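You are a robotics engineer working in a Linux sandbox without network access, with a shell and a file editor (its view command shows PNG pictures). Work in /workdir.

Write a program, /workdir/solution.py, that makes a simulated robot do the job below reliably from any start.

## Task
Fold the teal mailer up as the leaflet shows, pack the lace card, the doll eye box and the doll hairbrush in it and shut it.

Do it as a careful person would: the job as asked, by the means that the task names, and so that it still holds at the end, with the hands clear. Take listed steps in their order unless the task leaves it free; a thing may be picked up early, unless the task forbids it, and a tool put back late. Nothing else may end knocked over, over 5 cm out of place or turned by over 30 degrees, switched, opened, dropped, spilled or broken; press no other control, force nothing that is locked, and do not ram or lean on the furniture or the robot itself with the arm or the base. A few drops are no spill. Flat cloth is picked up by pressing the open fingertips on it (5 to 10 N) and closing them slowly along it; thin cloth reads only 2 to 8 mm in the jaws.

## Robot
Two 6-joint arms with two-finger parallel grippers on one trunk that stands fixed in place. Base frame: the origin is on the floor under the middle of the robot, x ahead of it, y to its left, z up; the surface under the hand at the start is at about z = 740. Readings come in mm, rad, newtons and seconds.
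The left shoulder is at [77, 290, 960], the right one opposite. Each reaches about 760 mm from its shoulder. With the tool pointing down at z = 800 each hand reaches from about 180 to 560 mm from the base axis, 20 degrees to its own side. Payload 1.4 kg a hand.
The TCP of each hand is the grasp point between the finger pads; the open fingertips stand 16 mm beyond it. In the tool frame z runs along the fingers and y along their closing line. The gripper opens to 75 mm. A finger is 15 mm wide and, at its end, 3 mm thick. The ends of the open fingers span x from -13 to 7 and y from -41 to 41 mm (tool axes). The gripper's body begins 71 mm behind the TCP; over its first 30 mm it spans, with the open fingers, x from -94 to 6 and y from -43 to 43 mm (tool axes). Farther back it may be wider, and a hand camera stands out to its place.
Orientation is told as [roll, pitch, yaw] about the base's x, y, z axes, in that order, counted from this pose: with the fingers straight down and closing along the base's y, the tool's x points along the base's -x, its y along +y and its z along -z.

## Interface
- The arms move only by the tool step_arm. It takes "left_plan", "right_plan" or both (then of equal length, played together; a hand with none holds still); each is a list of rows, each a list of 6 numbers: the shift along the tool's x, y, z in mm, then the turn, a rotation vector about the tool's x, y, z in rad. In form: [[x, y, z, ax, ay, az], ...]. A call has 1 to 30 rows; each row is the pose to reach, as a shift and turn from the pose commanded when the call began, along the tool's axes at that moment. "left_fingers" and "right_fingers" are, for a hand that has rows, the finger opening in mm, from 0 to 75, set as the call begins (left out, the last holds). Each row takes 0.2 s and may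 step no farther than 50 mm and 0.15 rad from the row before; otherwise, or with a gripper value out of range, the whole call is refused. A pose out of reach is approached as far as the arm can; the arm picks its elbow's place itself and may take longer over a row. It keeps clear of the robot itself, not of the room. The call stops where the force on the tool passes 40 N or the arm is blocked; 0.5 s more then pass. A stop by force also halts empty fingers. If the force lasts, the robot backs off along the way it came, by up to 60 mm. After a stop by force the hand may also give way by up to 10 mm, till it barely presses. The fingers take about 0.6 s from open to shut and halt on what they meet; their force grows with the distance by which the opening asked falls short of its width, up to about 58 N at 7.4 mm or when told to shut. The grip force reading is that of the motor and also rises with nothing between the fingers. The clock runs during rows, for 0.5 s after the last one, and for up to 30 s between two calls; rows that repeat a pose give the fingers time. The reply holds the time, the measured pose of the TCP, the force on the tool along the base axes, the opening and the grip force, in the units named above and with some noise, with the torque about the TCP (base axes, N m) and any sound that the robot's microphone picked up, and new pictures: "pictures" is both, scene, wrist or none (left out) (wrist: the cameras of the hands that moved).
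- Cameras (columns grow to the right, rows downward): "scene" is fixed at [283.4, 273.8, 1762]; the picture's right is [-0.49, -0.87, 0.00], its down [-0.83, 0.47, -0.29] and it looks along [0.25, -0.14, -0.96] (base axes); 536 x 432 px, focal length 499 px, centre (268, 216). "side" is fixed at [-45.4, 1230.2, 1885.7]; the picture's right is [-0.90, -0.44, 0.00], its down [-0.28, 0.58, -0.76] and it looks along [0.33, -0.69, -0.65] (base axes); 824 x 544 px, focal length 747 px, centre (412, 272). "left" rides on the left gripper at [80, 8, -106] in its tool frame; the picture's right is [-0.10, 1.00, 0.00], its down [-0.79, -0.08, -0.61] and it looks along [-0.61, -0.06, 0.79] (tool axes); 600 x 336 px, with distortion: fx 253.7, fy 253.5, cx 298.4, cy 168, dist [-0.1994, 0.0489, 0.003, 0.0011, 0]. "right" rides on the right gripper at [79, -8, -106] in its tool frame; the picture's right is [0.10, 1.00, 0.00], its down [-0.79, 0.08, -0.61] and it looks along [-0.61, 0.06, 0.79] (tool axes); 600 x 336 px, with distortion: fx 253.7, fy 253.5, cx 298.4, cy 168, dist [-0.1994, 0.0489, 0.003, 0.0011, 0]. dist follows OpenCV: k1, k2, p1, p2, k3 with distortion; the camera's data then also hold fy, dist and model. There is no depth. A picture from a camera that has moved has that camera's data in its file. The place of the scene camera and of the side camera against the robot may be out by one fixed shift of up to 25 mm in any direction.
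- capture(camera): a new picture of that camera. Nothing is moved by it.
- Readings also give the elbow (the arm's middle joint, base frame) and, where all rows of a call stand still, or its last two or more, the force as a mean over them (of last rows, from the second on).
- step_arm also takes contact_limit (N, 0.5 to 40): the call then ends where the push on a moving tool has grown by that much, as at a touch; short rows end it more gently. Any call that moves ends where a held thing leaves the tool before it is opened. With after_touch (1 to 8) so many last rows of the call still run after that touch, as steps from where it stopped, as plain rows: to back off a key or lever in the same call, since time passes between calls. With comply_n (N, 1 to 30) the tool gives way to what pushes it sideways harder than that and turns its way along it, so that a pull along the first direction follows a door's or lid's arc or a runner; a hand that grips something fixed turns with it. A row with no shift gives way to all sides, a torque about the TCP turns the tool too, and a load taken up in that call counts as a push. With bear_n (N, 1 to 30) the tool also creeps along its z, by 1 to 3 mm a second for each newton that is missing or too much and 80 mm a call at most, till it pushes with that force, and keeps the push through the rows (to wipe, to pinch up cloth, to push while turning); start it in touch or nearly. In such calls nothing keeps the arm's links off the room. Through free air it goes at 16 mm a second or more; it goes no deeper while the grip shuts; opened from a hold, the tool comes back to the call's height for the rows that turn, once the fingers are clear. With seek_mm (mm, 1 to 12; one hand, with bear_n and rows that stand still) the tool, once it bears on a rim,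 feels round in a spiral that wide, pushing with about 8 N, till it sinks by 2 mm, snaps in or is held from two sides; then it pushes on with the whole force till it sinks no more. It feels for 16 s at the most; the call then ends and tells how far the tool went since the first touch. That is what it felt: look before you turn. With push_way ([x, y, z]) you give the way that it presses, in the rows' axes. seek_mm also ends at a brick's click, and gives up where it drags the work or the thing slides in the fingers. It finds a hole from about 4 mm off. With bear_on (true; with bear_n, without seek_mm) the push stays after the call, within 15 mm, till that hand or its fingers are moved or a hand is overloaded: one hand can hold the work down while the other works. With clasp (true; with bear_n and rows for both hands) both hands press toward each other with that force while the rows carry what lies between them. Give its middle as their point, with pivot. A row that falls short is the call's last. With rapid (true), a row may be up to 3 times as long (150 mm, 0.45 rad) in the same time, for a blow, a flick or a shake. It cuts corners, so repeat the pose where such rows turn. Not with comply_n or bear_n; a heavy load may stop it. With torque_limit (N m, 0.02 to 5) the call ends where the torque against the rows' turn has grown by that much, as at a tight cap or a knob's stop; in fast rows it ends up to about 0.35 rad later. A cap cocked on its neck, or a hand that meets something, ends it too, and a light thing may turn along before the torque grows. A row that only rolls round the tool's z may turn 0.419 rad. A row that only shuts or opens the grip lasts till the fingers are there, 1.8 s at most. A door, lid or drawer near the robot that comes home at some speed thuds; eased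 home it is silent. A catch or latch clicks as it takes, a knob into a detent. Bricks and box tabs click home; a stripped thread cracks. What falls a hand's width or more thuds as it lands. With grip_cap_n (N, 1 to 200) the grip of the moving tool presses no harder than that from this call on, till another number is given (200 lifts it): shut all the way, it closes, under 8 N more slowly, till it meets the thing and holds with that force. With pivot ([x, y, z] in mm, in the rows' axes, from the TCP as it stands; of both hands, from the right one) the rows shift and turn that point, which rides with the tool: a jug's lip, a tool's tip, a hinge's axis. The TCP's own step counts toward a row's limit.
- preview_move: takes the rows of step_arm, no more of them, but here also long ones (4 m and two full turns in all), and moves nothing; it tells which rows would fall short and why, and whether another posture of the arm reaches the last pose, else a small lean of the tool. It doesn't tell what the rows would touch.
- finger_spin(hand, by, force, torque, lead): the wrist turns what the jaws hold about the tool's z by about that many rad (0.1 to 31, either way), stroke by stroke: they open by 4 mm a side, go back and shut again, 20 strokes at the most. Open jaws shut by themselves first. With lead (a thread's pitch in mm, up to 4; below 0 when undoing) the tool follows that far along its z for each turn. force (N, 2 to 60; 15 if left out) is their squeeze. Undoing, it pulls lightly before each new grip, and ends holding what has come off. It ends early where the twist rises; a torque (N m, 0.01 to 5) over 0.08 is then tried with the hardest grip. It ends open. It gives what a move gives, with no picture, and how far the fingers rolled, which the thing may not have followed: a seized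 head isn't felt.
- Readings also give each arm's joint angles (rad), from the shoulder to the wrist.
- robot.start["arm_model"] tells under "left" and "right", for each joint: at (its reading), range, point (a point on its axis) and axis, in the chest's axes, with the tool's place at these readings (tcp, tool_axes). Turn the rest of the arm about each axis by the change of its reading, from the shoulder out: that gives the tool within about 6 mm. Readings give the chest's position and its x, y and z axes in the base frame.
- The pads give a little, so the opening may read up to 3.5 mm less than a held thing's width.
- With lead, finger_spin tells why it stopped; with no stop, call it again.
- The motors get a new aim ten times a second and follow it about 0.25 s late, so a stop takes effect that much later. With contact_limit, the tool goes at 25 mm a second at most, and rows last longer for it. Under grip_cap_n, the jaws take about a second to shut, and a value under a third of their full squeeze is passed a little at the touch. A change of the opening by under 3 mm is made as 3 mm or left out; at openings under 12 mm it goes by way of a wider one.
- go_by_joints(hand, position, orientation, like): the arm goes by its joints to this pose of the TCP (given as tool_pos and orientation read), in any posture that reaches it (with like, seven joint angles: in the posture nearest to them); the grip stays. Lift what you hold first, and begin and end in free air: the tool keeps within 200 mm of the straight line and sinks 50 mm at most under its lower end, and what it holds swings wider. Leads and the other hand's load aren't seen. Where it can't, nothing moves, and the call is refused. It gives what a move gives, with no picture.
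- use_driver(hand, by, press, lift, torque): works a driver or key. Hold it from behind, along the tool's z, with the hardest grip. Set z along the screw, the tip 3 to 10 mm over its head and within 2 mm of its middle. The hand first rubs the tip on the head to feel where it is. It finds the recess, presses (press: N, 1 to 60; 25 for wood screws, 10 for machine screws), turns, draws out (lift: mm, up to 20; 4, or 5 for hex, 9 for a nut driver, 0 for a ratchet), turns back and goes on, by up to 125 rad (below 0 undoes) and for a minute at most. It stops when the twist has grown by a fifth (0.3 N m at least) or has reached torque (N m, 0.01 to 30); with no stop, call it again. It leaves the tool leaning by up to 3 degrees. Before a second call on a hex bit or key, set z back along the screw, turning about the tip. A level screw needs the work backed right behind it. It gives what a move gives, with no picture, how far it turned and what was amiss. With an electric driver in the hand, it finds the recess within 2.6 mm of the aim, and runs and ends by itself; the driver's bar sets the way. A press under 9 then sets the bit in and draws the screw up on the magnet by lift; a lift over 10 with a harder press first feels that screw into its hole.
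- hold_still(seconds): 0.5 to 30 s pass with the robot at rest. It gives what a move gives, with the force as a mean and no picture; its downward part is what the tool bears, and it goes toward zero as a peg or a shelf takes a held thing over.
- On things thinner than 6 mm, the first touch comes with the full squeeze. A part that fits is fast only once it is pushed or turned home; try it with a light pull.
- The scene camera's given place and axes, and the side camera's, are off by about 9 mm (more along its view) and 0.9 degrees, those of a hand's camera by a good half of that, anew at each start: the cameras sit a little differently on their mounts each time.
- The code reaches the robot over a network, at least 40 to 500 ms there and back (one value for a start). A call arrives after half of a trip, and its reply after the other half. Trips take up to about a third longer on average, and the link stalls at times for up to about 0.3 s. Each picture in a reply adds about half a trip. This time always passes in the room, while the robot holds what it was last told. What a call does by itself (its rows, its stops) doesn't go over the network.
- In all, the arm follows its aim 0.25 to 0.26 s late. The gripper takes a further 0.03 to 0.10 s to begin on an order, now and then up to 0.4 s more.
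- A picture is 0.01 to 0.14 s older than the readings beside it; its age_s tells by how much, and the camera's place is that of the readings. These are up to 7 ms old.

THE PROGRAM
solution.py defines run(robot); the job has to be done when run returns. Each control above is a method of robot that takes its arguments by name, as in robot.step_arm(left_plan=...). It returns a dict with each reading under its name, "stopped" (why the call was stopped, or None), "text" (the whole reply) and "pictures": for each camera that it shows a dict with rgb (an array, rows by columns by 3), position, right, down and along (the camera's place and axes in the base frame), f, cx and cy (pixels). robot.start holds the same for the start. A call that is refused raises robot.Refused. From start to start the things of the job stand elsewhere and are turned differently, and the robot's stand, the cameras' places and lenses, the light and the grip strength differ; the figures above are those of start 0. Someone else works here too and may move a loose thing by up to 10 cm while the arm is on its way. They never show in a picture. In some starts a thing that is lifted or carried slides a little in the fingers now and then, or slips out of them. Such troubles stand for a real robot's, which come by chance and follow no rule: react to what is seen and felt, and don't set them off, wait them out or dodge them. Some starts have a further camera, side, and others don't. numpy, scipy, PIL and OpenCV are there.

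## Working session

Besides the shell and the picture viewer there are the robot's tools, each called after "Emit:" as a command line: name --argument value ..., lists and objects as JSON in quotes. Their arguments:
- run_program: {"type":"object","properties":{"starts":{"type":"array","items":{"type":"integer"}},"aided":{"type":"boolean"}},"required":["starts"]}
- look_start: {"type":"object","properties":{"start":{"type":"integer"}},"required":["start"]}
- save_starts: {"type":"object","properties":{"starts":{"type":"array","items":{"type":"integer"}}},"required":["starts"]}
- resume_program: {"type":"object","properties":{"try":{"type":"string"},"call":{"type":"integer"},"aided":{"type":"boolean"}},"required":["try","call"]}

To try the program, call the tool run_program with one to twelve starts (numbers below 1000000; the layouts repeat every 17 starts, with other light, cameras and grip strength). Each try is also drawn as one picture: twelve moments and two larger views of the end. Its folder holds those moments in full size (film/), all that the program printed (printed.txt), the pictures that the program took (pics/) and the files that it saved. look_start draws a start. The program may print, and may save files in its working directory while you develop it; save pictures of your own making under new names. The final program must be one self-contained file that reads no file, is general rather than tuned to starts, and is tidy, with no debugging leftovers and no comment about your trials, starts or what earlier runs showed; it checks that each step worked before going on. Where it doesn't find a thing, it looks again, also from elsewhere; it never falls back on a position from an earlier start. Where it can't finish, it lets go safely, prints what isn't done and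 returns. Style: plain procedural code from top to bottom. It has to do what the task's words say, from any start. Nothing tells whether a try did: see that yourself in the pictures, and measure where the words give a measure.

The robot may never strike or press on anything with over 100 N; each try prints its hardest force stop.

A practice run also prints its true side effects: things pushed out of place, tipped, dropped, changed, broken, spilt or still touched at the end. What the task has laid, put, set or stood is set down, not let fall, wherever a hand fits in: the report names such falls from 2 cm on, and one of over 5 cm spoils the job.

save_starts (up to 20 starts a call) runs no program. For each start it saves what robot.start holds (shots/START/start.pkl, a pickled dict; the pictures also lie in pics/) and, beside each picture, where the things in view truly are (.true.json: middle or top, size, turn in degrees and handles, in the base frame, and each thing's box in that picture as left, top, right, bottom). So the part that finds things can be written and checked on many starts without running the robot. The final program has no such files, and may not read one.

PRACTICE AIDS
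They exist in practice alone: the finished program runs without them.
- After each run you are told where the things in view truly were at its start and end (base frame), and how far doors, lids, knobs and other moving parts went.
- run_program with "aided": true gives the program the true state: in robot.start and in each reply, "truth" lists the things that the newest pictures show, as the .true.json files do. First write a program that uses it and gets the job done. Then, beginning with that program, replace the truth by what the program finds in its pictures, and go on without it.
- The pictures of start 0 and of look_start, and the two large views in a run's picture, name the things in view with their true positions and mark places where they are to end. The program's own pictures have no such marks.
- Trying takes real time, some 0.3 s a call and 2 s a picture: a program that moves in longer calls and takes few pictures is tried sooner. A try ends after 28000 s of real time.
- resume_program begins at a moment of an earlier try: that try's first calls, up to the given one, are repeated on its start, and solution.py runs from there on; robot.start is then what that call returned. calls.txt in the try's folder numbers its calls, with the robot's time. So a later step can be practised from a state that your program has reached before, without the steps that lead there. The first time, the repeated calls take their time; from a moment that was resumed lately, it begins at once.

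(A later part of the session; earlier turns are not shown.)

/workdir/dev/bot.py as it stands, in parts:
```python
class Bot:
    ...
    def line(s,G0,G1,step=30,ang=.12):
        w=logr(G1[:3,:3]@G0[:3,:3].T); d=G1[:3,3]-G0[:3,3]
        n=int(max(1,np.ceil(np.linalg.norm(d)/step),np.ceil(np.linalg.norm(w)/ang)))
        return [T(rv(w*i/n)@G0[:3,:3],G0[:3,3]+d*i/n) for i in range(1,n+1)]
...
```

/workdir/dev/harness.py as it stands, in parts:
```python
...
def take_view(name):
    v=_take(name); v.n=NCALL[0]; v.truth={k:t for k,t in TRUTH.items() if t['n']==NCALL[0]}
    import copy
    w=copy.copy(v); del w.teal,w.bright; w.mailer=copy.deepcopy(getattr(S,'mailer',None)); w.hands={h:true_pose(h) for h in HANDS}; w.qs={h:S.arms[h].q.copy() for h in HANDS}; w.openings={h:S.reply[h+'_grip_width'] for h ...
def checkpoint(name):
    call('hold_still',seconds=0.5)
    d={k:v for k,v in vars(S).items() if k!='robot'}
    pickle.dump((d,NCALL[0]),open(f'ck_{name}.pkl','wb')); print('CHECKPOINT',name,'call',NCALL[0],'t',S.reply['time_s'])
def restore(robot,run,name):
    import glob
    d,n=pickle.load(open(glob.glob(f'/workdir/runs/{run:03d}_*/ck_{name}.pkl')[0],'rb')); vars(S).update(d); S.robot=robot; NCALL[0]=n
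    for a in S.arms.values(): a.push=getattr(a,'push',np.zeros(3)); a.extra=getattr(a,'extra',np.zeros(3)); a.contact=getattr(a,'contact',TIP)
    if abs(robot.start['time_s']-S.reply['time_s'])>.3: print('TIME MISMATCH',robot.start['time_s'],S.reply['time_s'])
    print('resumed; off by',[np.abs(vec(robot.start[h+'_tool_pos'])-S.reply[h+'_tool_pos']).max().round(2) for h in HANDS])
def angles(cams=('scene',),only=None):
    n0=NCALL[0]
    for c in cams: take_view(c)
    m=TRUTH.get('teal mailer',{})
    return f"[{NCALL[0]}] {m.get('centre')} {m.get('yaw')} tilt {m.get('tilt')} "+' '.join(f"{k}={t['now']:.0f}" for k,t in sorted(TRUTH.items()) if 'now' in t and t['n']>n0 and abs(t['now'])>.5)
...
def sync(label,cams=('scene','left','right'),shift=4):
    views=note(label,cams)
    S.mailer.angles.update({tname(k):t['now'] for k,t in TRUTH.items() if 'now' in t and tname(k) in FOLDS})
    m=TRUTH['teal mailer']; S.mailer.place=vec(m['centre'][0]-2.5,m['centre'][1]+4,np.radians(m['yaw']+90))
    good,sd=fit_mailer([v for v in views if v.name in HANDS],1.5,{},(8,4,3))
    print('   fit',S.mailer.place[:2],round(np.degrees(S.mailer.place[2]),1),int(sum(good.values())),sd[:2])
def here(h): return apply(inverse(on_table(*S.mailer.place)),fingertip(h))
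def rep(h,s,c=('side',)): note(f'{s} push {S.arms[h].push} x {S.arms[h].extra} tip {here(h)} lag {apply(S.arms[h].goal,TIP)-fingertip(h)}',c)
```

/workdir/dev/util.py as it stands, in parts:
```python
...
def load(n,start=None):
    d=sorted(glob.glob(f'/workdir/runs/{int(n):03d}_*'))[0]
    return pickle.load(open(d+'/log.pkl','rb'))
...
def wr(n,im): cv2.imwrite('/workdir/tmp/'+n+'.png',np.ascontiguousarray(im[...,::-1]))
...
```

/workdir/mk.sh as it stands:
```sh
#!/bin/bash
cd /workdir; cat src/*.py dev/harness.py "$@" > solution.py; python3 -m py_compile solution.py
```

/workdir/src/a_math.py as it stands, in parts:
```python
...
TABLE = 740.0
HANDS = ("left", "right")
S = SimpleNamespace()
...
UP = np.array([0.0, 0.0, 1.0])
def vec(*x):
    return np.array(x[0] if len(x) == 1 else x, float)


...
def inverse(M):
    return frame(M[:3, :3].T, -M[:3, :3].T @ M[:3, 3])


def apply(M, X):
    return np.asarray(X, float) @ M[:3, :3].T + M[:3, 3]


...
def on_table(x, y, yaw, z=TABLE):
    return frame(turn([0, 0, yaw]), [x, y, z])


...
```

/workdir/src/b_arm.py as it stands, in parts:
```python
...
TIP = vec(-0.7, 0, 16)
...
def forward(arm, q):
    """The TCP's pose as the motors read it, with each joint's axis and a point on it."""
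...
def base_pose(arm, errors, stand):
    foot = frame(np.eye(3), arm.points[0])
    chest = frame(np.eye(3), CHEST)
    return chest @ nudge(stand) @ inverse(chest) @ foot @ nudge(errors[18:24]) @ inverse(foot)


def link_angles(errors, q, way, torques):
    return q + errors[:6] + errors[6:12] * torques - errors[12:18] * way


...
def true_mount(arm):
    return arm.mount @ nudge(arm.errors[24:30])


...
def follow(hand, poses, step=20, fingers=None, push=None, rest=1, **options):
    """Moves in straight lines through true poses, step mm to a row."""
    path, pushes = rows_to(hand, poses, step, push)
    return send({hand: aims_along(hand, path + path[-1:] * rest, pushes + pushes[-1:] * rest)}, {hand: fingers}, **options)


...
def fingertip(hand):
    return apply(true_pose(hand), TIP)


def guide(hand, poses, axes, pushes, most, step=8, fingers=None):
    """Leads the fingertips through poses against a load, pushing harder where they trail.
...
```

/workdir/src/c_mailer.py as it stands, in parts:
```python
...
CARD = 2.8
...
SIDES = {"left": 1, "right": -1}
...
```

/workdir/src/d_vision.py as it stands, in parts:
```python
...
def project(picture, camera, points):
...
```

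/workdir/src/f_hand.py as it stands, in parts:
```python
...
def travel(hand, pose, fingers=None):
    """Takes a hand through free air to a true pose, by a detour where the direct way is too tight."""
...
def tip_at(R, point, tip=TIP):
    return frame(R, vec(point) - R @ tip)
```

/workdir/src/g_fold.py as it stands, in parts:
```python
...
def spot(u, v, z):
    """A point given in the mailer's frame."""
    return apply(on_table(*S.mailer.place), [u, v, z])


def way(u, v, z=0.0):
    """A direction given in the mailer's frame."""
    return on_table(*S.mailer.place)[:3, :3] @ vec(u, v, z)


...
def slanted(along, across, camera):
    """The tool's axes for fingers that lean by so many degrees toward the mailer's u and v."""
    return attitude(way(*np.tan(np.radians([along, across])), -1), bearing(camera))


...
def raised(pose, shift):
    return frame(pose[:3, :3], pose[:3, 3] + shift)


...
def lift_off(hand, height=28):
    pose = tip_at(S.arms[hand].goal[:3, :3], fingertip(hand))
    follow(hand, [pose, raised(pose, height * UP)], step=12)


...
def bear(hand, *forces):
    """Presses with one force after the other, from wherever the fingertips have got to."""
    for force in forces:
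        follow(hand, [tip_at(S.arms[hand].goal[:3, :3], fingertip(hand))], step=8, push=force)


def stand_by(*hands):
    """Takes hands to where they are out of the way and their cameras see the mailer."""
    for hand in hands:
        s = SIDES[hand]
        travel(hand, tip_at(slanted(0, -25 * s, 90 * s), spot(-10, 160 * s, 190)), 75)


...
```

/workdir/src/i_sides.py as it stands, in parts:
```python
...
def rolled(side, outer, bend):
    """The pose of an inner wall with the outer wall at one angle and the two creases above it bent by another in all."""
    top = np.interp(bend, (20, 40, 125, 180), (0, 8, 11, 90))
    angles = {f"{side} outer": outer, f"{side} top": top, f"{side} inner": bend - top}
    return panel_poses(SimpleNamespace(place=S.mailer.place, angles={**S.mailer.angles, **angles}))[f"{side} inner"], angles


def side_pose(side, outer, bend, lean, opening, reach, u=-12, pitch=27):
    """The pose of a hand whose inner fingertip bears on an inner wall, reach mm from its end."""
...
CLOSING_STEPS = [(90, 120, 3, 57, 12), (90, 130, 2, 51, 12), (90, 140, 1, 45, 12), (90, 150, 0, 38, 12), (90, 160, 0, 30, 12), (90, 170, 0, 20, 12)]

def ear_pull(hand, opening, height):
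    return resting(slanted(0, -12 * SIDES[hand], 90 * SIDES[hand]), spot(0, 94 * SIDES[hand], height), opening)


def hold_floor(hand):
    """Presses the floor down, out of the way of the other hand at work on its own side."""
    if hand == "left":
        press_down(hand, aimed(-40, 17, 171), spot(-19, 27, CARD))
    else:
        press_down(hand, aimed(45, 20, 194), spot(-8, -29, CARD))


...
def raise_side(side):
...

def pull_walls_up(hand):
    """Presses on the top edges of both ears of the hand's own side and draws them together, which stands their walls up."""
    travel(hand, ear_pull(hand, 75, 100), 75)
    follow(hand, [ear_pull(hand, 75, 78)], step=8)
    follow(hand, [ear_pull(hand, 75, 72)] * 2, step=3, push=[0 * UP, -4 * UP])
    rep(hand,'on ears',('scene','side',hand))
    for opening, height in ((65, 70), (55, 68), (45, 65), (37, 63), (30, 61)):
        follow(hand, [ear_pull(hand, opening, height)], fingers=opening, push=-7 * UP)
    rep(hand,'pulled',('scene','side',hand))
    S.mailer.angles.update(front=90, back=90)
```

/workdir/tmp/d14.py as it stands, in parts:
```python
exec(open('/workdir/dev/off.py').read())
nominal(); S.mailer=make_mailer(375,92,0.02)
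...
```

Emit:
resume_program --try "036_start5" --call 434 --aided true

```text
start 5: the program ran to its end; ended at 713 s after 23 calls; force stops 0; side effects: mailer right front ear is still touched; mailer right back ear is still touched; mailer left side is still touched; mailer left inner is still touched; mailer left dust is still touched; mailer left roll is still touched; picture: runs/039_start5/film.png
truly, at the start (base frame, mm): teal mailer middle [386.0, 19.0, 741.0], turned -92.0 degrees; lace card middle [515.0, -240.0, 748.0], turned 31.0 degrees; teal mailer inside top [390.0, 19.0, 743.0], turned -92.0 degrees; doll eye box middle [673.0, -175.0, 748.0], turned -64.0 degrees; doll hairbrush middle [595.0, -211.0, 748.0], turned -94.0 degrees; teal mailer front wall middle [288.0, 23.0, 741.0], turned to 0.0 degrees (shut 90.0, open 0.0); teal mailer left front ear middle [293.0, 145.0, 741.0], turned to -0.0 degrees (shut 90.0, open 0.0); teal mailer right front ear middle [285.0, -100.0, 741.0], turned to -0.0 degrees (shut 90.0, open 0.0); teal mailer left outer wall middle [391.0, 154.0, 741.0], turned to 0.0 degrees (shut 90.0, open 0.0); teal mailer right outer wall middle [381.0, -116.0, 741.0], turned to -0.0 degrees (shut 90.0, open 0.0); teal mailer left wall top middle [392.0, 194.0, 741.0], turned to 0.0 degrees (shut 90.0, open 0.0); pinned hair strip middle [335.0, -358.0, 756.0], turned 180.0 degrees; teal mailer back wall middle [484.0, 15.0, 741.0], turned to -0.0 degrees (shut 90.0, open 0.0); pinned hair strip middle [335.0, -646.0, 756.0], turned 0.0 degrees; teal mailer right wall top middle [379.0, -156.0, 741.0], turned to 0.0 degrees (shut 90.0, open 0.0); teal mailer left inner wall middle [393.0, 233.0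, 741.0], turned to 0.0 degrees (shut 90.0, open 0.0)
truly, at the end (base frame, mm): teal mailer middle [378.0, 90.0, 741.0], turned -89.0 degrees; lace card middle [515.0, -240.0, 748.0], turned 31.0 degrees; teal mailer inside top [382.0, 90.0, 743.0], turned -89.0 degrees; doll eye box middle [673.0, -175.0, 748.0], turned -64.0 degrees; doll hairbrush middle [595.0, -211.0, 748.0], turned -94.0 degrees; teal mailer left outer wall middle [376.0, 188.0, 778.0], turned to 89.9 degrees (shut 90.0, open 0.0); teal mailer left inner wall middle [376.0, 182.0, 781.0], turned to 109.4 degrees (shut 90.0, open 0.0); teal mailer left front ear middle [339.0, 184.0, 779.0], turned to 89.6 degrees (shut 90.0, open 0.0); teal mailer left wall top middle [376.0, 185.0, 816.0], turned to 70.7 degrees (shut 90.0, open 0.0); teal mailer right back ear middle [418.0, -13.0, 779.0], turned to 72.1 degrees (shut 90.0, open 0.0); teal mailer right front ear middle [341.0, -14.0, 779.0], turned to 73.1 degrees (shut 90.0, open 0.0); teal mailer right outer wall middle [380.0, -45.0, 742.0], turned to 0.0 degrees (shut 90.0, open 0.0); teal mailer right lid wing middle [455.0, -24.0, 874.0], turned to 0.0 degrees (shut 90.0, open 0.0); teal mailer right wall top middle [381.0, -85.0, 742.0], turned to -0.1 degrees (shut 90.0, open 0.0); teal mailer back wall middle [443.0, 91.0, 778.0], turned to 84.9 degrees (shut 90.0, open 0.0); teal mailer front wall middle [313.0, 88.0, 778.0], turned to 84.6 degrees (shut 90.0, open 0.0)
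truly, parts that move: teal mailer front wall turns from 90 (shut) to 0 (open) degrees: 0 at the start, 0 to 84.8 on the way, 84.6 at the end; teal mailer left front ear turns from 90 (shut) to 0 (open) degrees: -0 at the start, -0 to 90.3 on the way, 89.6 at the end; teal mailer right front ear turns from 90 (shut) to 0 (open) degrees: -0 at the start, -0 to 76.1 on the way, 73.1 at the end; teal mailer left outer wall turns from 90 (shut) to 0 (open) degrees: 0 at the start, 0 to 90.4 on the way, 89.9 at the end; teal mailer right outer wall turns from 90 (shut) to 0 (open) degrees: -0 at the start, -0 to -0 on the way, 0 at the end; teal mailer left wall top turns from 90 (shut) to 0 (open) degrees: 0 at the start, 0 to 70.7 on the way, 70.7 at the end; teal mailer back wall turns from 90 (shut) to 0 (open) degrees: -0 at the start, -0 to 85.2 on the way, 84.9 at the end; teal mailer right wall top turns from 90 (shut) to 0 (open) degrees: 0 at the start, -0.1 to 0 on the way, -0.1 at the end
resumed; off by [np.float64(0.1), np.float64(0.2)]
STOPPED 440 stopped in row 15 (left hand): the held thing left the tool; the commanded pose is now the measured one
shut w11.8 g3.8 push [-0. -0. -2.] x [ 1.1  0.8 -0.5] tip [16.5 93.7 21.2] lag [-2.5  0.3 -2.2] [441] [379.0, 89.0, 742.0] 1 t0 back=85 LBear=90 LFear=90 Linner=122 Louter=90 Ltop=55 RBear=72 RFear=73 F [0 1 0] [ 0 -1  3]
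CHECKPOINT shut call 442 t 701.4
8 w11.5 g1.8 push [-0. -0. -8.] x [ 1.1  0.8 -0.5] tip [15.3 94.3 16.3] lag [0.9 0.4 4.4] [444] [379.0, 89.0, 741.0] 1 t0 back=85 LBear=90 LFear=90 Linner=121 Louter=90 Ltop=56 RBear=72 RFear=73 F [-1  0  5] [0 0 1]
14 w11.4 g1.7 push [ -0.  -0. -14.] x [ 1.1  0.8 -0.5] tip [12.6 94.9 13.1] lag [ 2.7 -0.5  3.2] [446] [378.0, 89.0, 742.0] 1 t0 back=85 LBear=90 LFear=90 Linner=120 Louter=90 Ltop=57 RBear=72 RFear=73 F [ 0 -2  8] [0 1 1]
18 w11.4 g0.3 push [ -0.  -0. -18.] x [ 1.1  0.8 -0.5] tip [11.6 96.1 10.7] lag [ 1.1 -1.2  2.4] [448] [378.0, 89.0, 741.0] 1 t0 back=85 LBear=90 LFear=90 Linner=109 Louter=90 Ltop=69 RBear=72 RFear=73 F [-3  1 19] [0 0 1]
22 w11.0 g0.1 push [ -0.  -0. -22.] x [ 1.1  0.8 -0.5] tip [10.1 97.2 10.1] lag [ 1.4 -1.   0.6] [450] [378.0, 89.0, 742.0] 1 t0 back=85 LBear=90 LFear=90 Linner=109 Louter=90 Ltop=70 RBear=72 RFear=73 F [ 2 -3 19] [ 1 -1  1]
25 w11.0 g0.0 push [ -0.  -0. -25.] x [ 1.1  0.8 -0.5] tip [ 9.8 97.5  9.3] lag [ 0.3 -0.3  0.8] [452] [378.0, 89.0, 742.0] 1 t0 back=85 LBear=90 LFear=90 Linner=109 Louter=90 Ltop=70 RBear=72 RFear=73 F [ 2 -3 26] [0 0 0]
28 w10.9 g0.0 push [ -0.  -0. -28.] x [ 1.1  0.8 -0.5] tip [ 6.5 98.8  5.6] lag [ 3.3 -1.3  3.7] [454] [378.0, 89.0, 742.0] 1 t0 back=85 LBear=90 LFear=90 Linner=109 Louter=90 Ltop=70 RBear=72 RFear=73 F [ 1 -3 27] [-1  1  1]
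CHECKPOINT pressed call 455 t 710.9
squeezed w8.6 g36.3 push [ -0.  -0. -28.] x [ 1.1  0.8 -0.5] tip [ 9.  98.6  9.3] lag [ 0.8 -1.1  0. ] [457] [378.0, 90.0, 741.0] 1 t0 back=85 LBear=90 LFear=90 Linner=109 Louter=90 Ltop=71 RBear=72 RFear=73 F [ 2 -2 23] [0 0 0]
real 21 cpu 1
```

```bash
cd /workdir && python3 - <<'EOF'
import sys; sys.path.insert(0,'/workdir/dev')
from util import *
L=load(39)['log']
keys=set()
for e in L:
    for l in e['r']['text'].split('\n'):
        k=l.split(':')[0]
        if k not in keys: keys.add(k); print(e['n'],l[:150])
print(L[-3]['r'].keys())
EOF
cat > dev/e14.py <<'EOF'
def main(robot):
    restore(robot,39,'pressed'); h='left'
    def R(label,c=('side',)): rep(h,f'{label} w{S.reply["left_grip_width"]} g{S.reply["left_grip_force"]}',c)
    follow(h,[S.arms[h].goal],fingers=30,rest=3,push=-28*UP); R('open')
    bear(h,-15*UP,0*UP); R('unloaded'); S.arms[h].contact=TIP
    follow(h,[raised(S.arms[h].goal,30*UP)],step=8); R('up')
    follow(h,[raised(S.arms[h].goal,way(-30,0,70))],step=8); lift_off('right',50); stand_by('left','right'); sync('end')
    checkpoint('left side')
EOF
./mk.sh dev/e14.py
```

```text
435 time_s: 692.2
435 left_tool_pos: [361.1, 161.2, 806.3]
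435 left_orientation: [-0.094, -0.477, 0.063]
435 left_contact_force: [-4.0, 2.5, 2.8]
435 left_torque: [-0.02, 0.08, 0.01]
435 left_grip_width: 57.3
435 left_grip_force: 0.6
435 left_joint angles: [0.445, 0.227, 0.0, 2.365, 0.084, 1.712, 0.452]
435 left_elbow: [132.1, 266.0, 1216.9]
435 right_tool_pos: [380.2, -7.6, 822.6]
435 right_orientation: [-0.021, -0.195, 1.644]
435 right_contact_force: [2.0, 0.8, 11.2]
435 right_torque: [-0.1, 0.13, 0.03]
435 right_grip_width: 29.8
435 right_grip_force: 0.0
435 right_joint angles: [0.764, 0.712, 0.0, 1.473, 0.815, 1.435, -0.867]
435 right_elbow: [199.0, -166.8, 1160.2]
435 left joints allow a turn about the tool's z of: [2.618, -1.571]
435 chest position: [-0.2, -0.1, 960.0]
435 chest axes: [[1.0, 0.0, 0.0002], [0.0, 1.0, 0.0], [-0.0002, 0.0, 1.0]]
440 left_mean force: [-0.55, -0.62, 4.29]
440 right_mean force: [1.6, -0.48, 11.07]
440 stopped in row 15 (left hand): the held thing left the tool; the commanded pose is now the measured one
441 taken
dict_keys(['stopped', 'text', 'time_s', 'left_tool_pos', 'left_orientation', 'left_contact_force', 'left_mean force', 'left_torque', 'left_grip_width', 'left_grip_force', 'left_joint angles', 'left_elbow', 'right_tool_pos', 'right_orientation', 'right_contact_force', 'right_mean force', 'right_torque', 'right_grip_width', 'right_grip_force', 'right_joint angles', 'right_elbow', 'chest position', 'chest axes', 'truth'])
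```

Emit:
resume_program --try "039_start5" --call 455 --aided true

```text
start 5: the program ran to its end; ended at 734 s after 15 calls; force stops 0; side effects: none; picture: runs/040_start5/film.png
truly, at the start (base frame, mm): teal mailer middle [386.0, 19.0, 741.0], turned -92.0 degrees; lace card middle [515.0, -240.0, 748.0], turned 31.0 degrees; teal mailer inside top [390.0, 19.0, 743.0], turned -92.0 degrees; doll eye box middle [673.0, -175.0, 748.0], turned -64.0 degrees; doll hairbrush middle [595.0, -211.0, 748.0], turned -94.0 degrees; teal mailer front wall middle [288.0, 23.0, 741.0], turned to 0.0 degrees (shut 90.0, open 0.0); teal mailer left front ear middle [293.0, 145.0, 741.0], turned to -0.0 degrees (shut 90.0, open 0.0); teal mailer right front ear middle [285.0, -100.0, 741.0], turned to -0.0 degrees (shut 90.0, open 0.0); teal mailer left outer wall middle [391.0, 154.0, 741.0], turned to 0.0 degrees (shut 90.0, open 0.0); teal mailer right outer wall middle [381.0, -116.0, 741.0], turned to -0.0 degrees (shut 90.0, open 0.0); teal mailer left wall top middle [392.0, 194.0, 741.0], turned to 0.0 degrees (shut 90.0, open 0.0); pinned hair strip middle [335.0, -358.0, 756.0], turned 180.0 degrees; teal mailer back wall middle [484.0, 15.0, 741.0], turned to -0.0 degrees (shut 90.0, open 0.0); pinned hair strip middle [335.0, -646.0, 756.0], turned 0.0 degrees; teal mailer right wall top middle [379.0, -156.0, 741.0], turned to 0.0 degrees (shut 90.0, open 0.0); teal mailer left inner wall middle [393.0, 233.0, 741.0], turned to 0.0 degrees (shut 90.0, open 0.0)
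truly, at the end (base frame, mm): teal mailer middle [365.0, 102.0, 741.0], turned -86.0 degrees; lace card middle [515.0, -240.0, 748.0], turned 31.0 degrees; teal mailer inside top [369.0, 102.0, 743.0], turned -86.0 degrees; doll eye box middle [673.0, -175.0, 748.0], turned -64.0 degrees; doll hairbrush middle [595.0, -211.0, 748.0], turned -94.0 degrees; teal mailer left lid wing middle [431.0, 219.0, 874.0], turned to 20.5 degrees (shut 90.0, open 0.0); teal mailer right lid wing middle [456.0, -7.0, 873.0], turned to 0.0 degrees (shut 90.0, open 0.0); teal mailer left inner wall middle [358.0, 212.0, 815.0], turned to 75.9 degrees (shut 90.0, open 0.0); teal mailer left wall top middle [355.0, 246.0, 802.0], turned to 36.2 degrees (shut 90.0, open 0.0); teal mailer left back ear middle [398.0, 201.0, 781.0], turned to 85.7 degrees (shut 90.0, open 0.0); teal mailer left outer wall middle [357.0, 223.0, 770.0], turned to 50.7 degrees (shut 90.0, open 0.0); teal mailer left front ear middle [318.0, 196.0, 781.0], turned to 86.1 degrees (shut 90.0, open 0.0); teal mailer tuck flap middle [465.0, 109.0, 964.0], turned to -0.0 degrees (shut 90.0, open 0.0); teal mailer right front ear middle [330.0, -5.0, 781.0], turned to 69.6 degrees (shut 90.0, open 0.0); teal mailer lid middle [448.0, 108.0, 873.0], turned to -1.3 degrees (shut 90.0, open 0.0); teal mailer right back ear middle [414.0, -1.0, 780.0], turned to 66.8 degrees (shut 90.0, open 0.0)
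truly, parts that move: teal mailer front wall turns from 90 (shut) to 0 (open) degrees: 0 at the start, 0 to 84.8 on the way, 82.2 at the end; teal mailer left front ear turns from 90 (shut) to 0 (open) degrees: -0 at the start, -0 to 90.3 on the way, 86.1 at the end; teal mailer right front ear turns from 90 (shut) to 0 (open) degrees: -0 at the start, -0 to 76.1 on the way, 69.6 at the end; teal mailer left outer wall turns from 90 (shut) to 0 (open) degrees: 0 at the start, 0 to 90.4 on the way, 50.7 at the end; teal mailer right outer wall turns from 90 (shut) to 0 (open) degrees: -0 at the start, -0 to 10.3 on the way, 1.2 at the end; teal mailer left wall top turns from 90 (shut) to 0 (open) degrees: 0 at the start, 0 to 69.8 on the way, 36.2 at the end; teal mailer back wall turns from 90 (shut) to 0 (open) degrees: -0 at the start, -0 to 85.2 on the way, 81 at the end; teal mailer right wall top turns from 90 (shut) to 0 (open) degrees: 0 at the start, -0.1 to 0 on the way, -0.1 at the end
resumed; off by [np.float64(0.1), np.float64(0.2)]
open w29.4 g0.0 push [ -0.  -0. -28.] x [ 1.1  0.8 -0.5] tip [ 8.8 91.3  9.6] lag [ 0.8  6.2 -0.3] [457] [377.0, 92.0, 742.0] 1 t0 back=85 LBear=90 LFear=90 Linner=109 Louter=90 Ltop=70 RBear=69 RFear=73 F [ 2 -6 24] [1 0 1]
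unloaded w30.1 g1.1 push [0. 0. 0.] x [ 1.1  0.8 -0.5] tip [12.6 89.3 12.9] lag [ 0.3  1.7 -1.5] [460] [377.0, 92.0, 741.0] 1 t0 back=85 LBear=90 LFear=90 Linner=99 Louter=90 Ltop=64 RBear=69 RFear=73 F [-3  0  4] [0 0 1]
up w30.1 g0.1 push [0. 0. 0.] x [ 1.1  0.8 -0.5] tip [10.8 91.7 39.5] lag [ 2.1 -0.6  1.9] [462] [376.0, 97.0, 755.0] 1 t7 back=83 LBear=89 LFear=89 Linner=105 Louter=89 Ltop=56 RBear=72 RFear=74 Router=6 F [-1  1 -3] [-1 -1  1]
end [469] [365.0, 102.0, 741.0] 4 t0 LBear=86 LFear=86 Linner=76 Louter=51 Ltop=36 Lwing=20 RBear=67 RFear=70 F [-3 -1 -2] [ 0  2 -2]
   fit [361.1 105.4] 4.0 290 [0.5 0.5]
CHECKPOINT left side call 470 t 734.4
real 16 cpu 1
```

```bash
cd /workdir && cat > tmp/d15.py <<'EOF'
exec(open('/workdir/dev/off.py').read())
L=load(4); vars(S).update(L['S'])
V=[v for v in L['views'] if v.name in HANDS]
def cam(v):
    arm=S.arms[v.name]; return base_pose(arm,arm.errors,S.stand)@forward(arm,link_angles(arm.errors,v.q,v.way,v.torques))[0]@true_mount(arm)
ims=[]
place=S.stays[0]; print(place,len(V))
for (u0,v0) in ((0,250),(0,91),(0,-250)):
    c=apply(on_table(*place),[u0,v0,CARD]); best=[]
    for v in V:
        C=cam(v); p=project(v.picture,C,c); d=np.linalg.norm(C[:3,3]-c)
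        if 60<p[0]<540 and 30<p[1]<310 and (c-C[:3,3])@C[:3,2]>0: best.append((d,v.n,v,C))
    best.sort(key=lambda b:b[:2])
    for d,n,v,C in best[:3]:
        k=8; uu,vv=np.meshgrid(np.arange(-65,65,1/k)+u0,np.arange(-13,13,1/k)+v0)
        P=project(v.picture,C,apply(on_table(*place),np.stack([uu,vv,np.full_like(uu,CARD)],-1))).astype(np.float32)
        im=cv2.remap(v.picture['rgb'],P[...,0],P[...,1],cv2.INTER_CUBIC)
        for t in range(-10,11,5): cv2.line(im,(0,(t+13)*k),(25,(t+13)*k),(255,0,0),1); cv2.putText(im,str(v0+t),(28,(t+13)*k+4),0,.4,(255,0,0),1)
        for t in range(-60,61,10): cv2.line(im,((t+65)*k,0),((t+65)*k,10),(255,0,0),1)
        cv2.putText(im,f'{n} eye {apply(inverse(on_table(*place)),C[:3,3]).round()}',(420,25),0,.45,(255,255,0),1); ims.append(im)
wr('a',np.vstack(ims[:7]))
EOF
python3 tmp/d15.py
```

```text
[381.9  22.9  -0. ] 24
```

View /workdir/tmp/a.png

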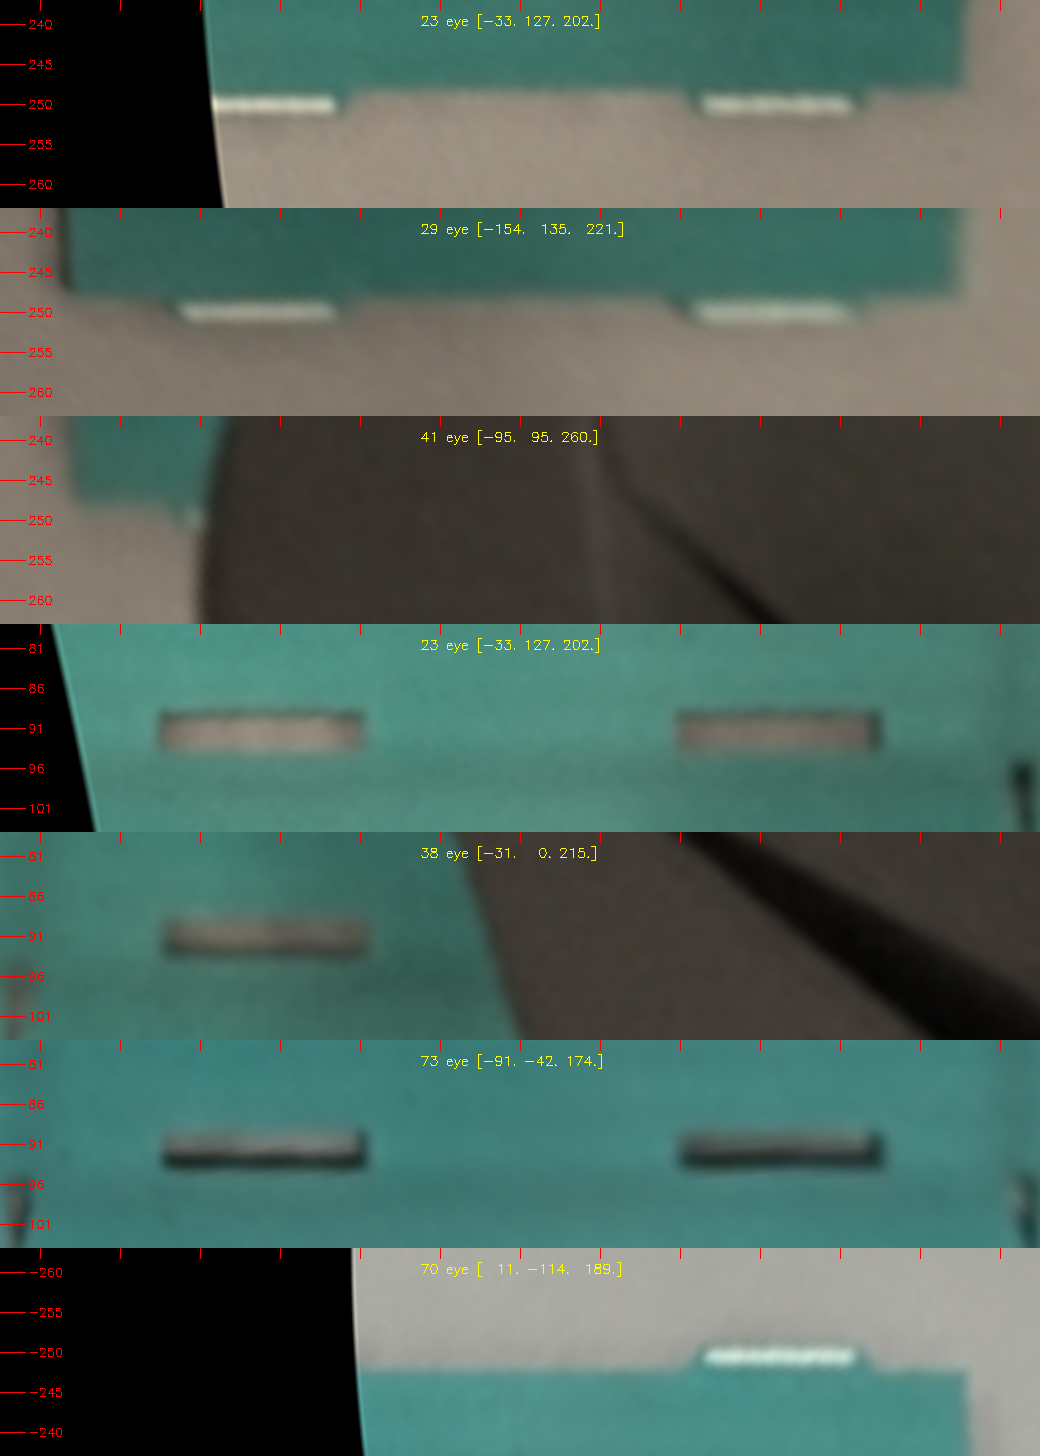

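```bash
cd /workdir && cat > dev/e13.py <<'EOF'
def main(robot):
    restore(robot,36,'pulled'); h='left'
    def R(label):
        take_view('side'); o,t,i=[TRUTH[f'left {k}']['now'] for k in('outer wall','wall top','inner wall')]; a=np.radians([o,o+t,o+t+i])
        print(label,'w',S.reply["left_grip_width"],'g',S.reply["left_grip_force"],o,t,i,'tab v %.1f z %.1f'%(98+np.cos(a)@[73,7,73.8],1.4+np.sin(a)@[73,7,73.8]),'tip',here(h),'F',S.reply['left_contact_force'],TRUTH['teal mailer']['centre'])
    for st,u,p in zip(CLOSING_STEPS[:3],(-4,4,12),(28,29,31)):
        guide(h,[side_pose(h,*st,u,p)],rolled(h,*st[:2])[0][:3,:3],(0,0,1.5),(2,3,4),fingers=st[3])
    def at(v,z,u=14): return tip_at(slanted(31,0,180),spot(u,v,z))
    guide(h,[at(79,30),at(81,25)],np.eye(3),(0,0,-1),(2,2,3))
    follow(h,[at(94,19)],step=3,fingers=9.8,rest=10,grip_cap_n=25,push=-2*UP); R('shut')
    checkpoint('shut')
    S.arms[h].contact=vec(8,0,-68)
    for f in (8,14,18,22,25,27):
        follow(h,[at(94.5,fingertip(h)[2]-TABLE,12)],push=-f*UP); R(f)
    checkpoint('pressed')
    follow(h,[S.arms[h].goal],fingers=30,rest=3,push=-25*UP); R('open')
    bear(h,-15*UP,0*UP); R('unloaded')
EOF
./mk.sh dev/e13.py
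```

```text
(no output)
```

Emit:
resume_program --try "036_start5" --call 434 --aided true

```text
start 5: the program ran to its end; ended at 716 s after 26 calls; force stops 0; side effects: mailer right front ear is still touched; mailer left side is still touched; mailer flap is still touched; mailer left dust is still touched; picture: runs/041_start5/film.png
truly, at the start (base frame, mm): teal mailer middle [386.0, 19.0, 741.0], turned -92.0 degrees; lace card middle [515.0, -240.0, 748.0], turned 31.0 degrees; teal mailer inside top [390.0, 19.0, 743.0], turned -92.0 degrees; doll eye box middle [673.0, -175.0, 748.0], turned -64.0 degrees; doll hairbrush middle [595.0, -211.0, 748.0], turned -94.0 degrees; teal mailer front wall middle [288.0, 23.0, 741.0], turned to 0.0 degrees (shut 90.0, open 0.0); teal mailer left front ear middle [293.0, 145.0, 741.0], turned to -0.0 degrees (shut 90.0, open 0.0); teal mailer right front ear middle [285.0, -100.0, 741.0], turned to -0.0 degrees (shut 90.0, open 0.0); teal mailer left outer wall middle [391.0, 154.0, 741.0], turned to 0.0 degrees (shut 90.0, open 0.0); teal mailer right outer wall middle [381.0, -116.0, 741.0], turned to -0.0 degrees (shut 90.0, open 0.0); teal mailer left wall top middle [392.0, 194.0, 741.0], turned to 0.0 degrees (shut 90.0, open 0.0); pinned hair strip middle [335.0, -358.0, 756.0], turned 180.0 degrees; teal mailer back wall middle [484.0, 15.0, 741.0], turned to -0.0 degrees (shut 90.0, open 0.0); pinned hair strip middle [335.0, -646.0, 756.0], turned 0.0 degrees; teal mailer right wall top middle [379.0, -156.0, 741.0], turned to 0.0 degrees (shut 90.0, open 0.0); teal mailer left inner wall middle [393.0, 233.0, 741.0], turned to 0.0 degrees (shut 90.0, open 0.0)
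truly, at the end (base frame, mm): teal mailer middle [379.0, 91.0, 742.0], turned -89.0 degrees; lace card middle [515.0, -240.0, 748.0], turned 31.0 degrees; teal mailer inside top [383.0, 92.0, 743.0], turned -89.0 degrees; doll eye box middle [673.0, -175.0, 748.0], turned -64.0 degrees; doll hairbrush middle [595.0, -211.0, 748.0], turned -94.0 degrees; teal mailer left inner wall middle [378.0, 183.0, 779.0], turned to 88.3 degrees (shut 90.0, open 0.0); teal mailer left outer wall middle [378.0, 190.0, 779.0], turned to 89.6 degrees (shut 90.0, open 0.0); teal mailer left front ear middle [343.0, 186.0, 778.0], turned to 89.5 degrees (shut 90.0, open 0.0); teal mailer left wall top middle [378.0, 187.0, 815.0], turned to 91.1 degrees (shut 90.0, open 0.0); teal mailer right front ear middle [344.0, -12.0, 778.0], turned to 72.8 degrees (shut 90.0, open 0.0); teal mailer right back ear middle [418.0, -12.0, 778.0], turned to 70.6 degrees (shut 90.0, open 0.0); teal mailer right outer wall middle [380.0, -44.0, 742.0], turned to 0.0 degrees (shut 90.0, open 0.0); teal mailer right lid wing middle [453.0, -22.0, 874.0], turned to 0.0 degrees (shut 90.0, open 0.0); teal mailer right wall top middle [381.0, -83.0, 742.0], turned to -0.1 degrees (shut 90.0, open 0.0); teal mailer back wall middle [443.0, 92.0, 778.0], turned to 86.5 degrees (shut 90.0, open 0.0); teal mailer front wall middle [316.0, 91.0, 778.0], turned to 87.8 degrees (shut 90.0, open 0.0)
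truly, parts that move: teal mailer front wall turns from 90 (shut) to 0 (open) degrees: 0 at the start, 0 to 87.8 on the way, 87.8 at the end; teal mailer left front ear turns from 90 (shut) to 0 (open) degrees: -0 at the start, -0 to 90.3 on the way, 89.5 at the end; teal mailer right front ear turns from 90 (shut) to 0 (open) degrees: -0 at the start, -0 to 76.1 on the way, 72.8 at the end; teal mailer left outer wall turns from 90 (shut) to 0 (open) degrees: 0 at the start, 0 to 90.4 on the way, 89.6 at the end; teal mailer right outer wall turns from 90 (shut) to 0 (open) degrees: -0 at the start, -0 to -0 on the way, 0 at the end; teal mailer left wall top turns from 90 (shut) to 0 (open) degrees: 0 at the start, 0 to 91.2 on the way, 91.1 at the end; teal mailer back wall turns from 90 (shut) to 0 (open) degrees: -0 at the start, -0 to 86.5 on the way, 86.5 at the end; teal mailer right wall top turns from 90 (shut) to 0 (open) degrees: 0 at the start, -0.1 to 0 on the way, -0.1 at the end
resumed; off by [np.float64(0.1), np.float64(0.2)]
shut w 10.7 g 5.2 90.4 55.9 121.7 tab v 89.1 z 4.5 tip [15.3 94.7 19.5] F [-0.3, 0.7, 2.4] [379.0, 89.0, 741.0]
CHECKPOINT shut call 442 t 700.9
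8 w 10.1 g 2.0 90.3 58.4 120.1 tab v 90.1 z 4.3 tip [13.  95.7 19.2] F [2.7, -1.0, 1.1] [377.0, 90.0, 741.0]
14 w 9.9 g 2.1 90.3 59.4 119.5 tab v 90.5 z 4.1 tip [ 9.4 95.9 13.3] F [1.2, 0.8, 8.8] [377.0, 90.0, 741.0]
STOPPED 447 stopped in row 2 (left hand): the held thing left the tool; the commanded pose is now the measured one
18 w 9.8 g 1.0 89.7 79.4 100.5 tab v 91.0 z 1.9 tip [12.2 96.  13.3] F [-0.5, 0.6, 4.6] [378.0, 90.0, 741.0]
  SOUND 449 heard: click, click
22 w 9.8 g 0.3 89.7 82.0 98.3 tab v 91.5 z 1.6 tip [ 8.7 97.4  9.5] F [-2.2, 0.7, 22.6] [377.0, 90.0, 741.0]
25 w 9.8 g 0.1 89.6 91.0 89.4 tab v 91.5 z 0.5 tip [ 5.2 99.2  4.3] F [0.2, -0.4, 27.1] [377.0, 90.0, 742.0]
27 w 9.8 g 1.1 89.6 91.2 89.2 tab v 91.5 z 0.5 tip [ 7.5 98.9  4.8] F [-6.0, 1.5, 34.5] [378.0, 90.0, 742.0]
CHECKPOINT pressed call 455 t 710.6
open w 29.4 g 0.1 89.6 91.1 88.3 tab v 90.2 z 0.5 tip [ 6.2 90.1  3.7] F [-0.8, -3.3, 31.2] [377.0, 90.0, 742.0]
unloaded w 29.8 g 0.4 89.6 91.1 88.3 tab v 90.2 z 0.5 tip [11.9 87.7 12.4] F [-2.9, -0.4, -1.7] [379.0, 91.0, 742.0]
real 25 cpu 1
```

```bash
cd /workdir
python3 - <<'EOF'
s=open('src/i_sides.py').read()
a=s.index('CLOSING_STEPS'); b=s.index('def ear_pull')
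s=s[:a]+s[b:]
a=s.index('def pull_walls_up')
s=s[:a]+'''def pull_walls_up(hand):
    """Presses on the top edges of both ears of the hand's own side and draws them together, which stands their walls up."""
    travel(hand, ear_pull(hand, 75, 100), 75)
    follow(hand, [ear_pull(hand, 75, 79)], step=8)
    follow(hand, [ear_pull(hand, 75, 73)] * 2, step=3, push=[0 * UP, -3 * UP])
    for opening, height in ((67, 71), (59, 69), (51, 67), (44, 65), (37, 63), (31, 61), (31, 61)):
        guide(hand, [ear_pull(hand, opening, height)], np.eye(3), -5 * UP, (3, 3, 0), fingers=opening)
    rep(hand,'pulled',('scene','side'))
    S.mailer.angles.update(front=86, back=86)


PALM = vec(8, 0, -68)


def astride(side, v, z):
    return tip_at(slanted(33, 0, 180), spot(14, v * SIDES[side], z))


def latch_side(side):
    """Closes the fingers on a side's two walls and presses its top down with the palm. Tells whether the tabs clicked."""
    arm = S.arms[side]
    for step in ((90, 120, 3, 57, 12, -4, 29), (90, 130, 2, 51, 12, 4, 31), (90, 140, 1, 45, 12, 12, 33)):
        guide(side, [side_pose(side, *step)], rolled(side, *step[:2])[0][:3, :3], (0, 0, 1.5), (2, 3, 4), fingers=step[3])
    guide(side, [astride(side, 79, 30), astride(side, 81, 25)], np.eye(3), -UP, (2, 2, 3))
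    rep(side,'astride',('side','scene'))
    follow(side, [astride(side, 94, 20)], step=3, fingers=9.8, rest=10, push=-2 * UP, grip_cap_n=25)
    arm.contact, clicks = PALM, 0
    for force in (10, 16, 20, 23, 26):
        clicks += follow(side, [astride(side, 94.5, max(fingertip(side)[2] - TABLE, 11))], push=-force * UP, rest=2)["text"].count("click")
        rep(side,f'{force} w{S.reply[side+"_grip_width"]}',('side','scene'))
        if clicks >= 2:
            break
    follow(side, [astride(side, 94.5, 14)], grip_cap_n=200)
    arm.contact = TIP
    follow(side, [astride(side, 94.5, 16)], fingers=26)
    follow(side, [astride(side, 94.5, 16), raised(astride(side, 94.5, 92), way(-36, 0))], step=12)
    S.mailer.angles.update(rolled(side, 90, 180)[1])
    return clicks >= 2
'''
s=s.replace("spot(0, 94 * SIDES[hand], height)","spot(0, 93.5 * SIDES[hand], height)")
open('src/i_sides.py','w').write(s)
EOF
cat > dev/e15.py <<'EOF'
def main(robot):
    restore(robot,36,'raised')
    pull_walls_up('right'); print(latch_side('left'))
    lift_off('right',40); stand_by('left','right'); sync('left side'); checkpoint('left side')
    hold_floor('left'); raise_side('right'); rep('right','raised',('side','scene')); checkpoint('raised')
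    print(latch_side('right')); lift_off('left',90); stand_by('left','right'); sync('sides'); checkpoint('sides')
EOF
./mk.sh dev/e15.py
```

```text
(no output)
```

Emit:
resume_program --try "036_start5" --call 419 --aided true

```text
start 5: the program ran to its end; ended at 812 s after 108 calls; force stops 0; side effects: none; picture: runs/042_start5/film.png
truly, at the start (base frame, mm): teal mailer middle [386.0, 19.0, 741.0], turned -92.0 degrees; lace card middle [515.0, -240.0, 748.0], turned 31.0 degrees; teal mailer inside top [390.0, 19.0, 743.0], turned -92.0 degrees; doll eye box middle [673.0, -175.0, 748.0], turned -64.0 degrees; doll hairbrush middle [595.0, -211.0, 748.0], turned -94.0 degrees; teal mailer front wall middle [288.0, 23.0, 741.0], turned to 0.0 degrees (shut 90.0, open 0.0); teal mailer left front ear middle [293.0, 145.0, 741.0], turned to -0.0 degrees (shut 90.0, open 0.0); teal mailer right front ear middle [285.0, -100.0, 741.0], turned to -0.0 degrees (shut 90.0, open 0.0); teal mailer left outer wall middle [391.0, 154.0, 741.0], turned to 0.0 degrees (shut 90.0, open 0.0); teal mailer right outer wall middle [381.0, -116.0, 741.0], turned to -0.0 degrees (shut 90.0, open 0.0); teal mailer left wall top middle [392.0, 194.0, 741.0], turned to 0.0 degrees (shut 90.0, open 0.0); pinned hair strip middle [335.0, -358.0, 756.0], turned 180.0 degrees; teal mailer back wall middle [484.0, 15.0, 741.0], turned to -0.0 degrees (shut 90.0, open 0.0); pinned hair strip middle [335.0, -646.0, 756.0], turned 0.0 degrees; teal mailer right wall top middle [379.0, -156.0, 741.0], turned to 0.0 degrees (shut 90.0, open 0.0); teal mailer left inner wall middle [393.0, 233.0, 741.0], turned to 0.0 degrees (shut 90.0, open 0.0)
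truly, at the end (base frame, mm): teal mailer middle [352.0, 101.0, 741.0], turned -86.0 degrees; lace card middle [515.0, -240.0, 748.0], turned 31.0 degrees; teal mailer inside top [356.0, 101.0, 743.0], turned -86.0 degrees; doll eye box middle [673.0, -175.0, 748.0], turned -64.0 degrees; doll hairbrush middle [595.0, -211.0, 748.0], turned -94.0 degrees; teal mailer right lid wing middle [441.0, -7.0, 873.0], turned to 0.0 degrees (shut 90.0, open 0.0); teal mailer left lid wing middle [416.0, 218.0, 875.0], turned to 20.5 degrees (shut 90.0, open 0.0); teal mailer right inner wall middle [359.0, -8.0, 816.0], turned to 73.2 degrees (shut 90.0, open 0.0); teal mailer right wall top middle [361.0, -42.0, 802.0], turned to 38.0 degrees (shut 90.0, open 0.0); teal mailer left inner wall middle [344.0, 211.0, 814.0], turned to 76.5 degrees (shut 90.0, open 0.0); teal mailer left wall top middle [342.0, 246.0, 801.0], turned to 38.5 degrees (shut 90.0, open 0.0); teal mailer right outer wall middle [360.0, -20.0, 770.0], turned to 51.4 degrees (shut 90.0, open 0.0); teal mailer right back ear middle [397.0, 7.0, 780.0], turned to 85.7 degrees (shut 90.0, open 0.0); teal mailer left front ear middle [305.0, 193.0, 781.0], turned to 90.4 degrees (shut 90.0, open 0.0); teal mailer left outer wall middle [343.0, 223.0, 770.0], turned to 50.5 degrees (shut 90.0, open 0.0); teal mailer right front ear middle [318.0, 2.0, 781.0], turned to 85.6 degrees (shut 90.0, open 0.0)
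truly, parts that move: teal mailer front wall turns from 90 (shut) to 0 (open) degrees: 0 at the start, 0 to 82.9 on the way, 79.9 at the end; teal mailer left front ear turns from 90 (shut) to 0 (open) degrees: -0 at the start, -0 to 95 on the way, 90.4 at the end; teal mailer right front ear turns from 90 (shut) to 0 (open) degrees: -0 at the start, -0 to 90.1 on the way, 85.6 at the end; teal mailer left outer wall turns from 90 (shut) to 0 (open) degrees: 0 at the start, 0 to 91.7 on the way, 50.5 at the end; teal mailer right outer wall turns from 90 (shut) to 0 (open) degrees: -0 at the start, -0 to 90.4 on the way, 51.4 at the end; teal mailer left wall top turns from 90 (shut) to 0 (open) degrees: 0 at the start, -0.5 to 69.4 on the way, 38.5 at the end; teal mailer back wall turns from 90 (shut) to 0 (open) degrees: -0 at the start, -0 to 83.3 on the way, 81.8 at the end; teal mailer right wall top turns from 90 (shut) to 0 (open) degrees: 0 at the start, -0.1 to 68.7 on the way, 38 at the end
5.7  4.1] [454] [375.0, 91.0, 741.0] 2 t0 back=83 LBear=90 LFear=90 Linner=111 Louter=90 Ltop=69 RBear=82 RFear=81 F [-2 -1 31] [ 0  0 -1]
False
left side [463] [357.0, 106.0, 741.0] 8 t0 LBear=86 LFear=87 Linner=75 Louter=51 Ltop=36 Lwing=20 RBear=74 RFear=81 F [-3 -2 -2] [4 2 1]
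   fit [353.3 109.5] 8.5 233 [0.6 0.6]
CHECKPOINT left side call 464 t 727.4
raised push [-0.1 -0.9  0.1] x [-0.2  0.7 -1.3] tip [-10.8 -72.6  64.4] lag [-0.3  0.4 -1.4] [493] [357.0, 106.0, 741.0] 8 t0 back=82 front=81 LBear=87 LFear=90 Linner=80 Louter=51 RBear=89 RFear=89 Rinner=99 Router=87 Rtop=11 F [ 0  0 16] [-2 -3  1]
CHECKPOINT raised call 494 t 772.2
astride push [ 1.2  0.3 -2.1] x [ 1.3  0.  -1.2] tip [ 13.7 -77.4  26.2] lag [ 0.8 -3.5 -1.2] [501] [357.0, 106.0, 741.0] 8 t0 back=82 front=81 LBear=87 LFear=90 Linner=80 Louter=51 RBear=90 RFear=90 Rinner=131 Router=90 Rtop=15 F [-1  0 16] [-2  0  5]
STOPPED 503 stopped in row 6 (right hand): the held thing left the tool; the commanded pose is now the measured one
10 w9.8 push [ -0.  -0. -10.] x [ 1.3  0.  -1.2] tip [ 14.3 -92.8  19.4] lag [-0.  -1.8  2.9] [505] [357.0, 106.0, 741.0] 8 t0 back=82 front=82 LBear=87 LFear=90 Linner=80 Louter=51 RBear=90 RFear=90 Rinner=120 Router=90 Rtop=58 F [-1  0  5] [0 0 0]
16 w9.6 push [ -0.  -0. -16.] x [ 1.3  0.  -1.2] tip [ 11.8 -95.1  14.1] lag [2.1 1.  5.4] [508] [357.0, 106.0, 741.0] 8 t0 back=82 front=82 LBear=87 LFear=90 Linner=80 Louter=51 RBear=90 RFear=90 Rinner=120 Router=90 Rtop=59 F [-1  0  2] [ 1  3 10]
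20 w9.6 push [ -0.  -0. -20.] x [ 1.3  0.  -1.2] tip [ 10.2 -95.2  11.9] lag [3.6 1.3 2.2] [511] [357.0, 106.0, 741.0] 8 t0 back=82 front=82 LBear=87 LFear=90 Linner=80 Louter=51 RBear=90 RFear=90 Rinner=117 Router=90 Rtop=63 F [0 0 1] [-3 -2 21]
23 w9.3 push [ -0.  -0. -23.] x [ 1.3  0.  -1.2] tip [  8.2 -96.3   9.8] lag [5.5 2.7 2.1] [514] [357.0, 106.0, 741.0] 8 t0 back=83 front=83 LBear=87 LFear=90 Linner=79 Louter=51 RBear=90 RFear=90 Rinner=114 Router=90 Rtop=66 F [0 0 1] [-1  0 26]
26 w9.3 push [ -0.  -0. -26.] x [ 1.3  0.  -1.2] tip [  7.3 -97.1   6.2] lag [6.2 3.6 4.8] [517] [357.0, 106.0, 741.0] 8 t0 back=83 front=83 LBear=87 LFear=90 Linner=79 Louter=51 RBear=90 RFear=90 Rinner=111 Router=90 Rtop=69 F [0 0 1] [-2 -2 27]
False
sides [526] [352.0, 101.0, 741.0] 4 t0 LFear=90 Linner=76 Louter=50 Ltop=38 Lwing=20 RBear=86 RFear=86 Rinner=73 Router=51 Rtop=38 F [2 0 1] [ 0  0 -2]
   fit [348.  104.3] 4.0 324 [0.5 0.5]
CHECKPOINT sides call 527 t 812.2
real 96 cpu 2
```

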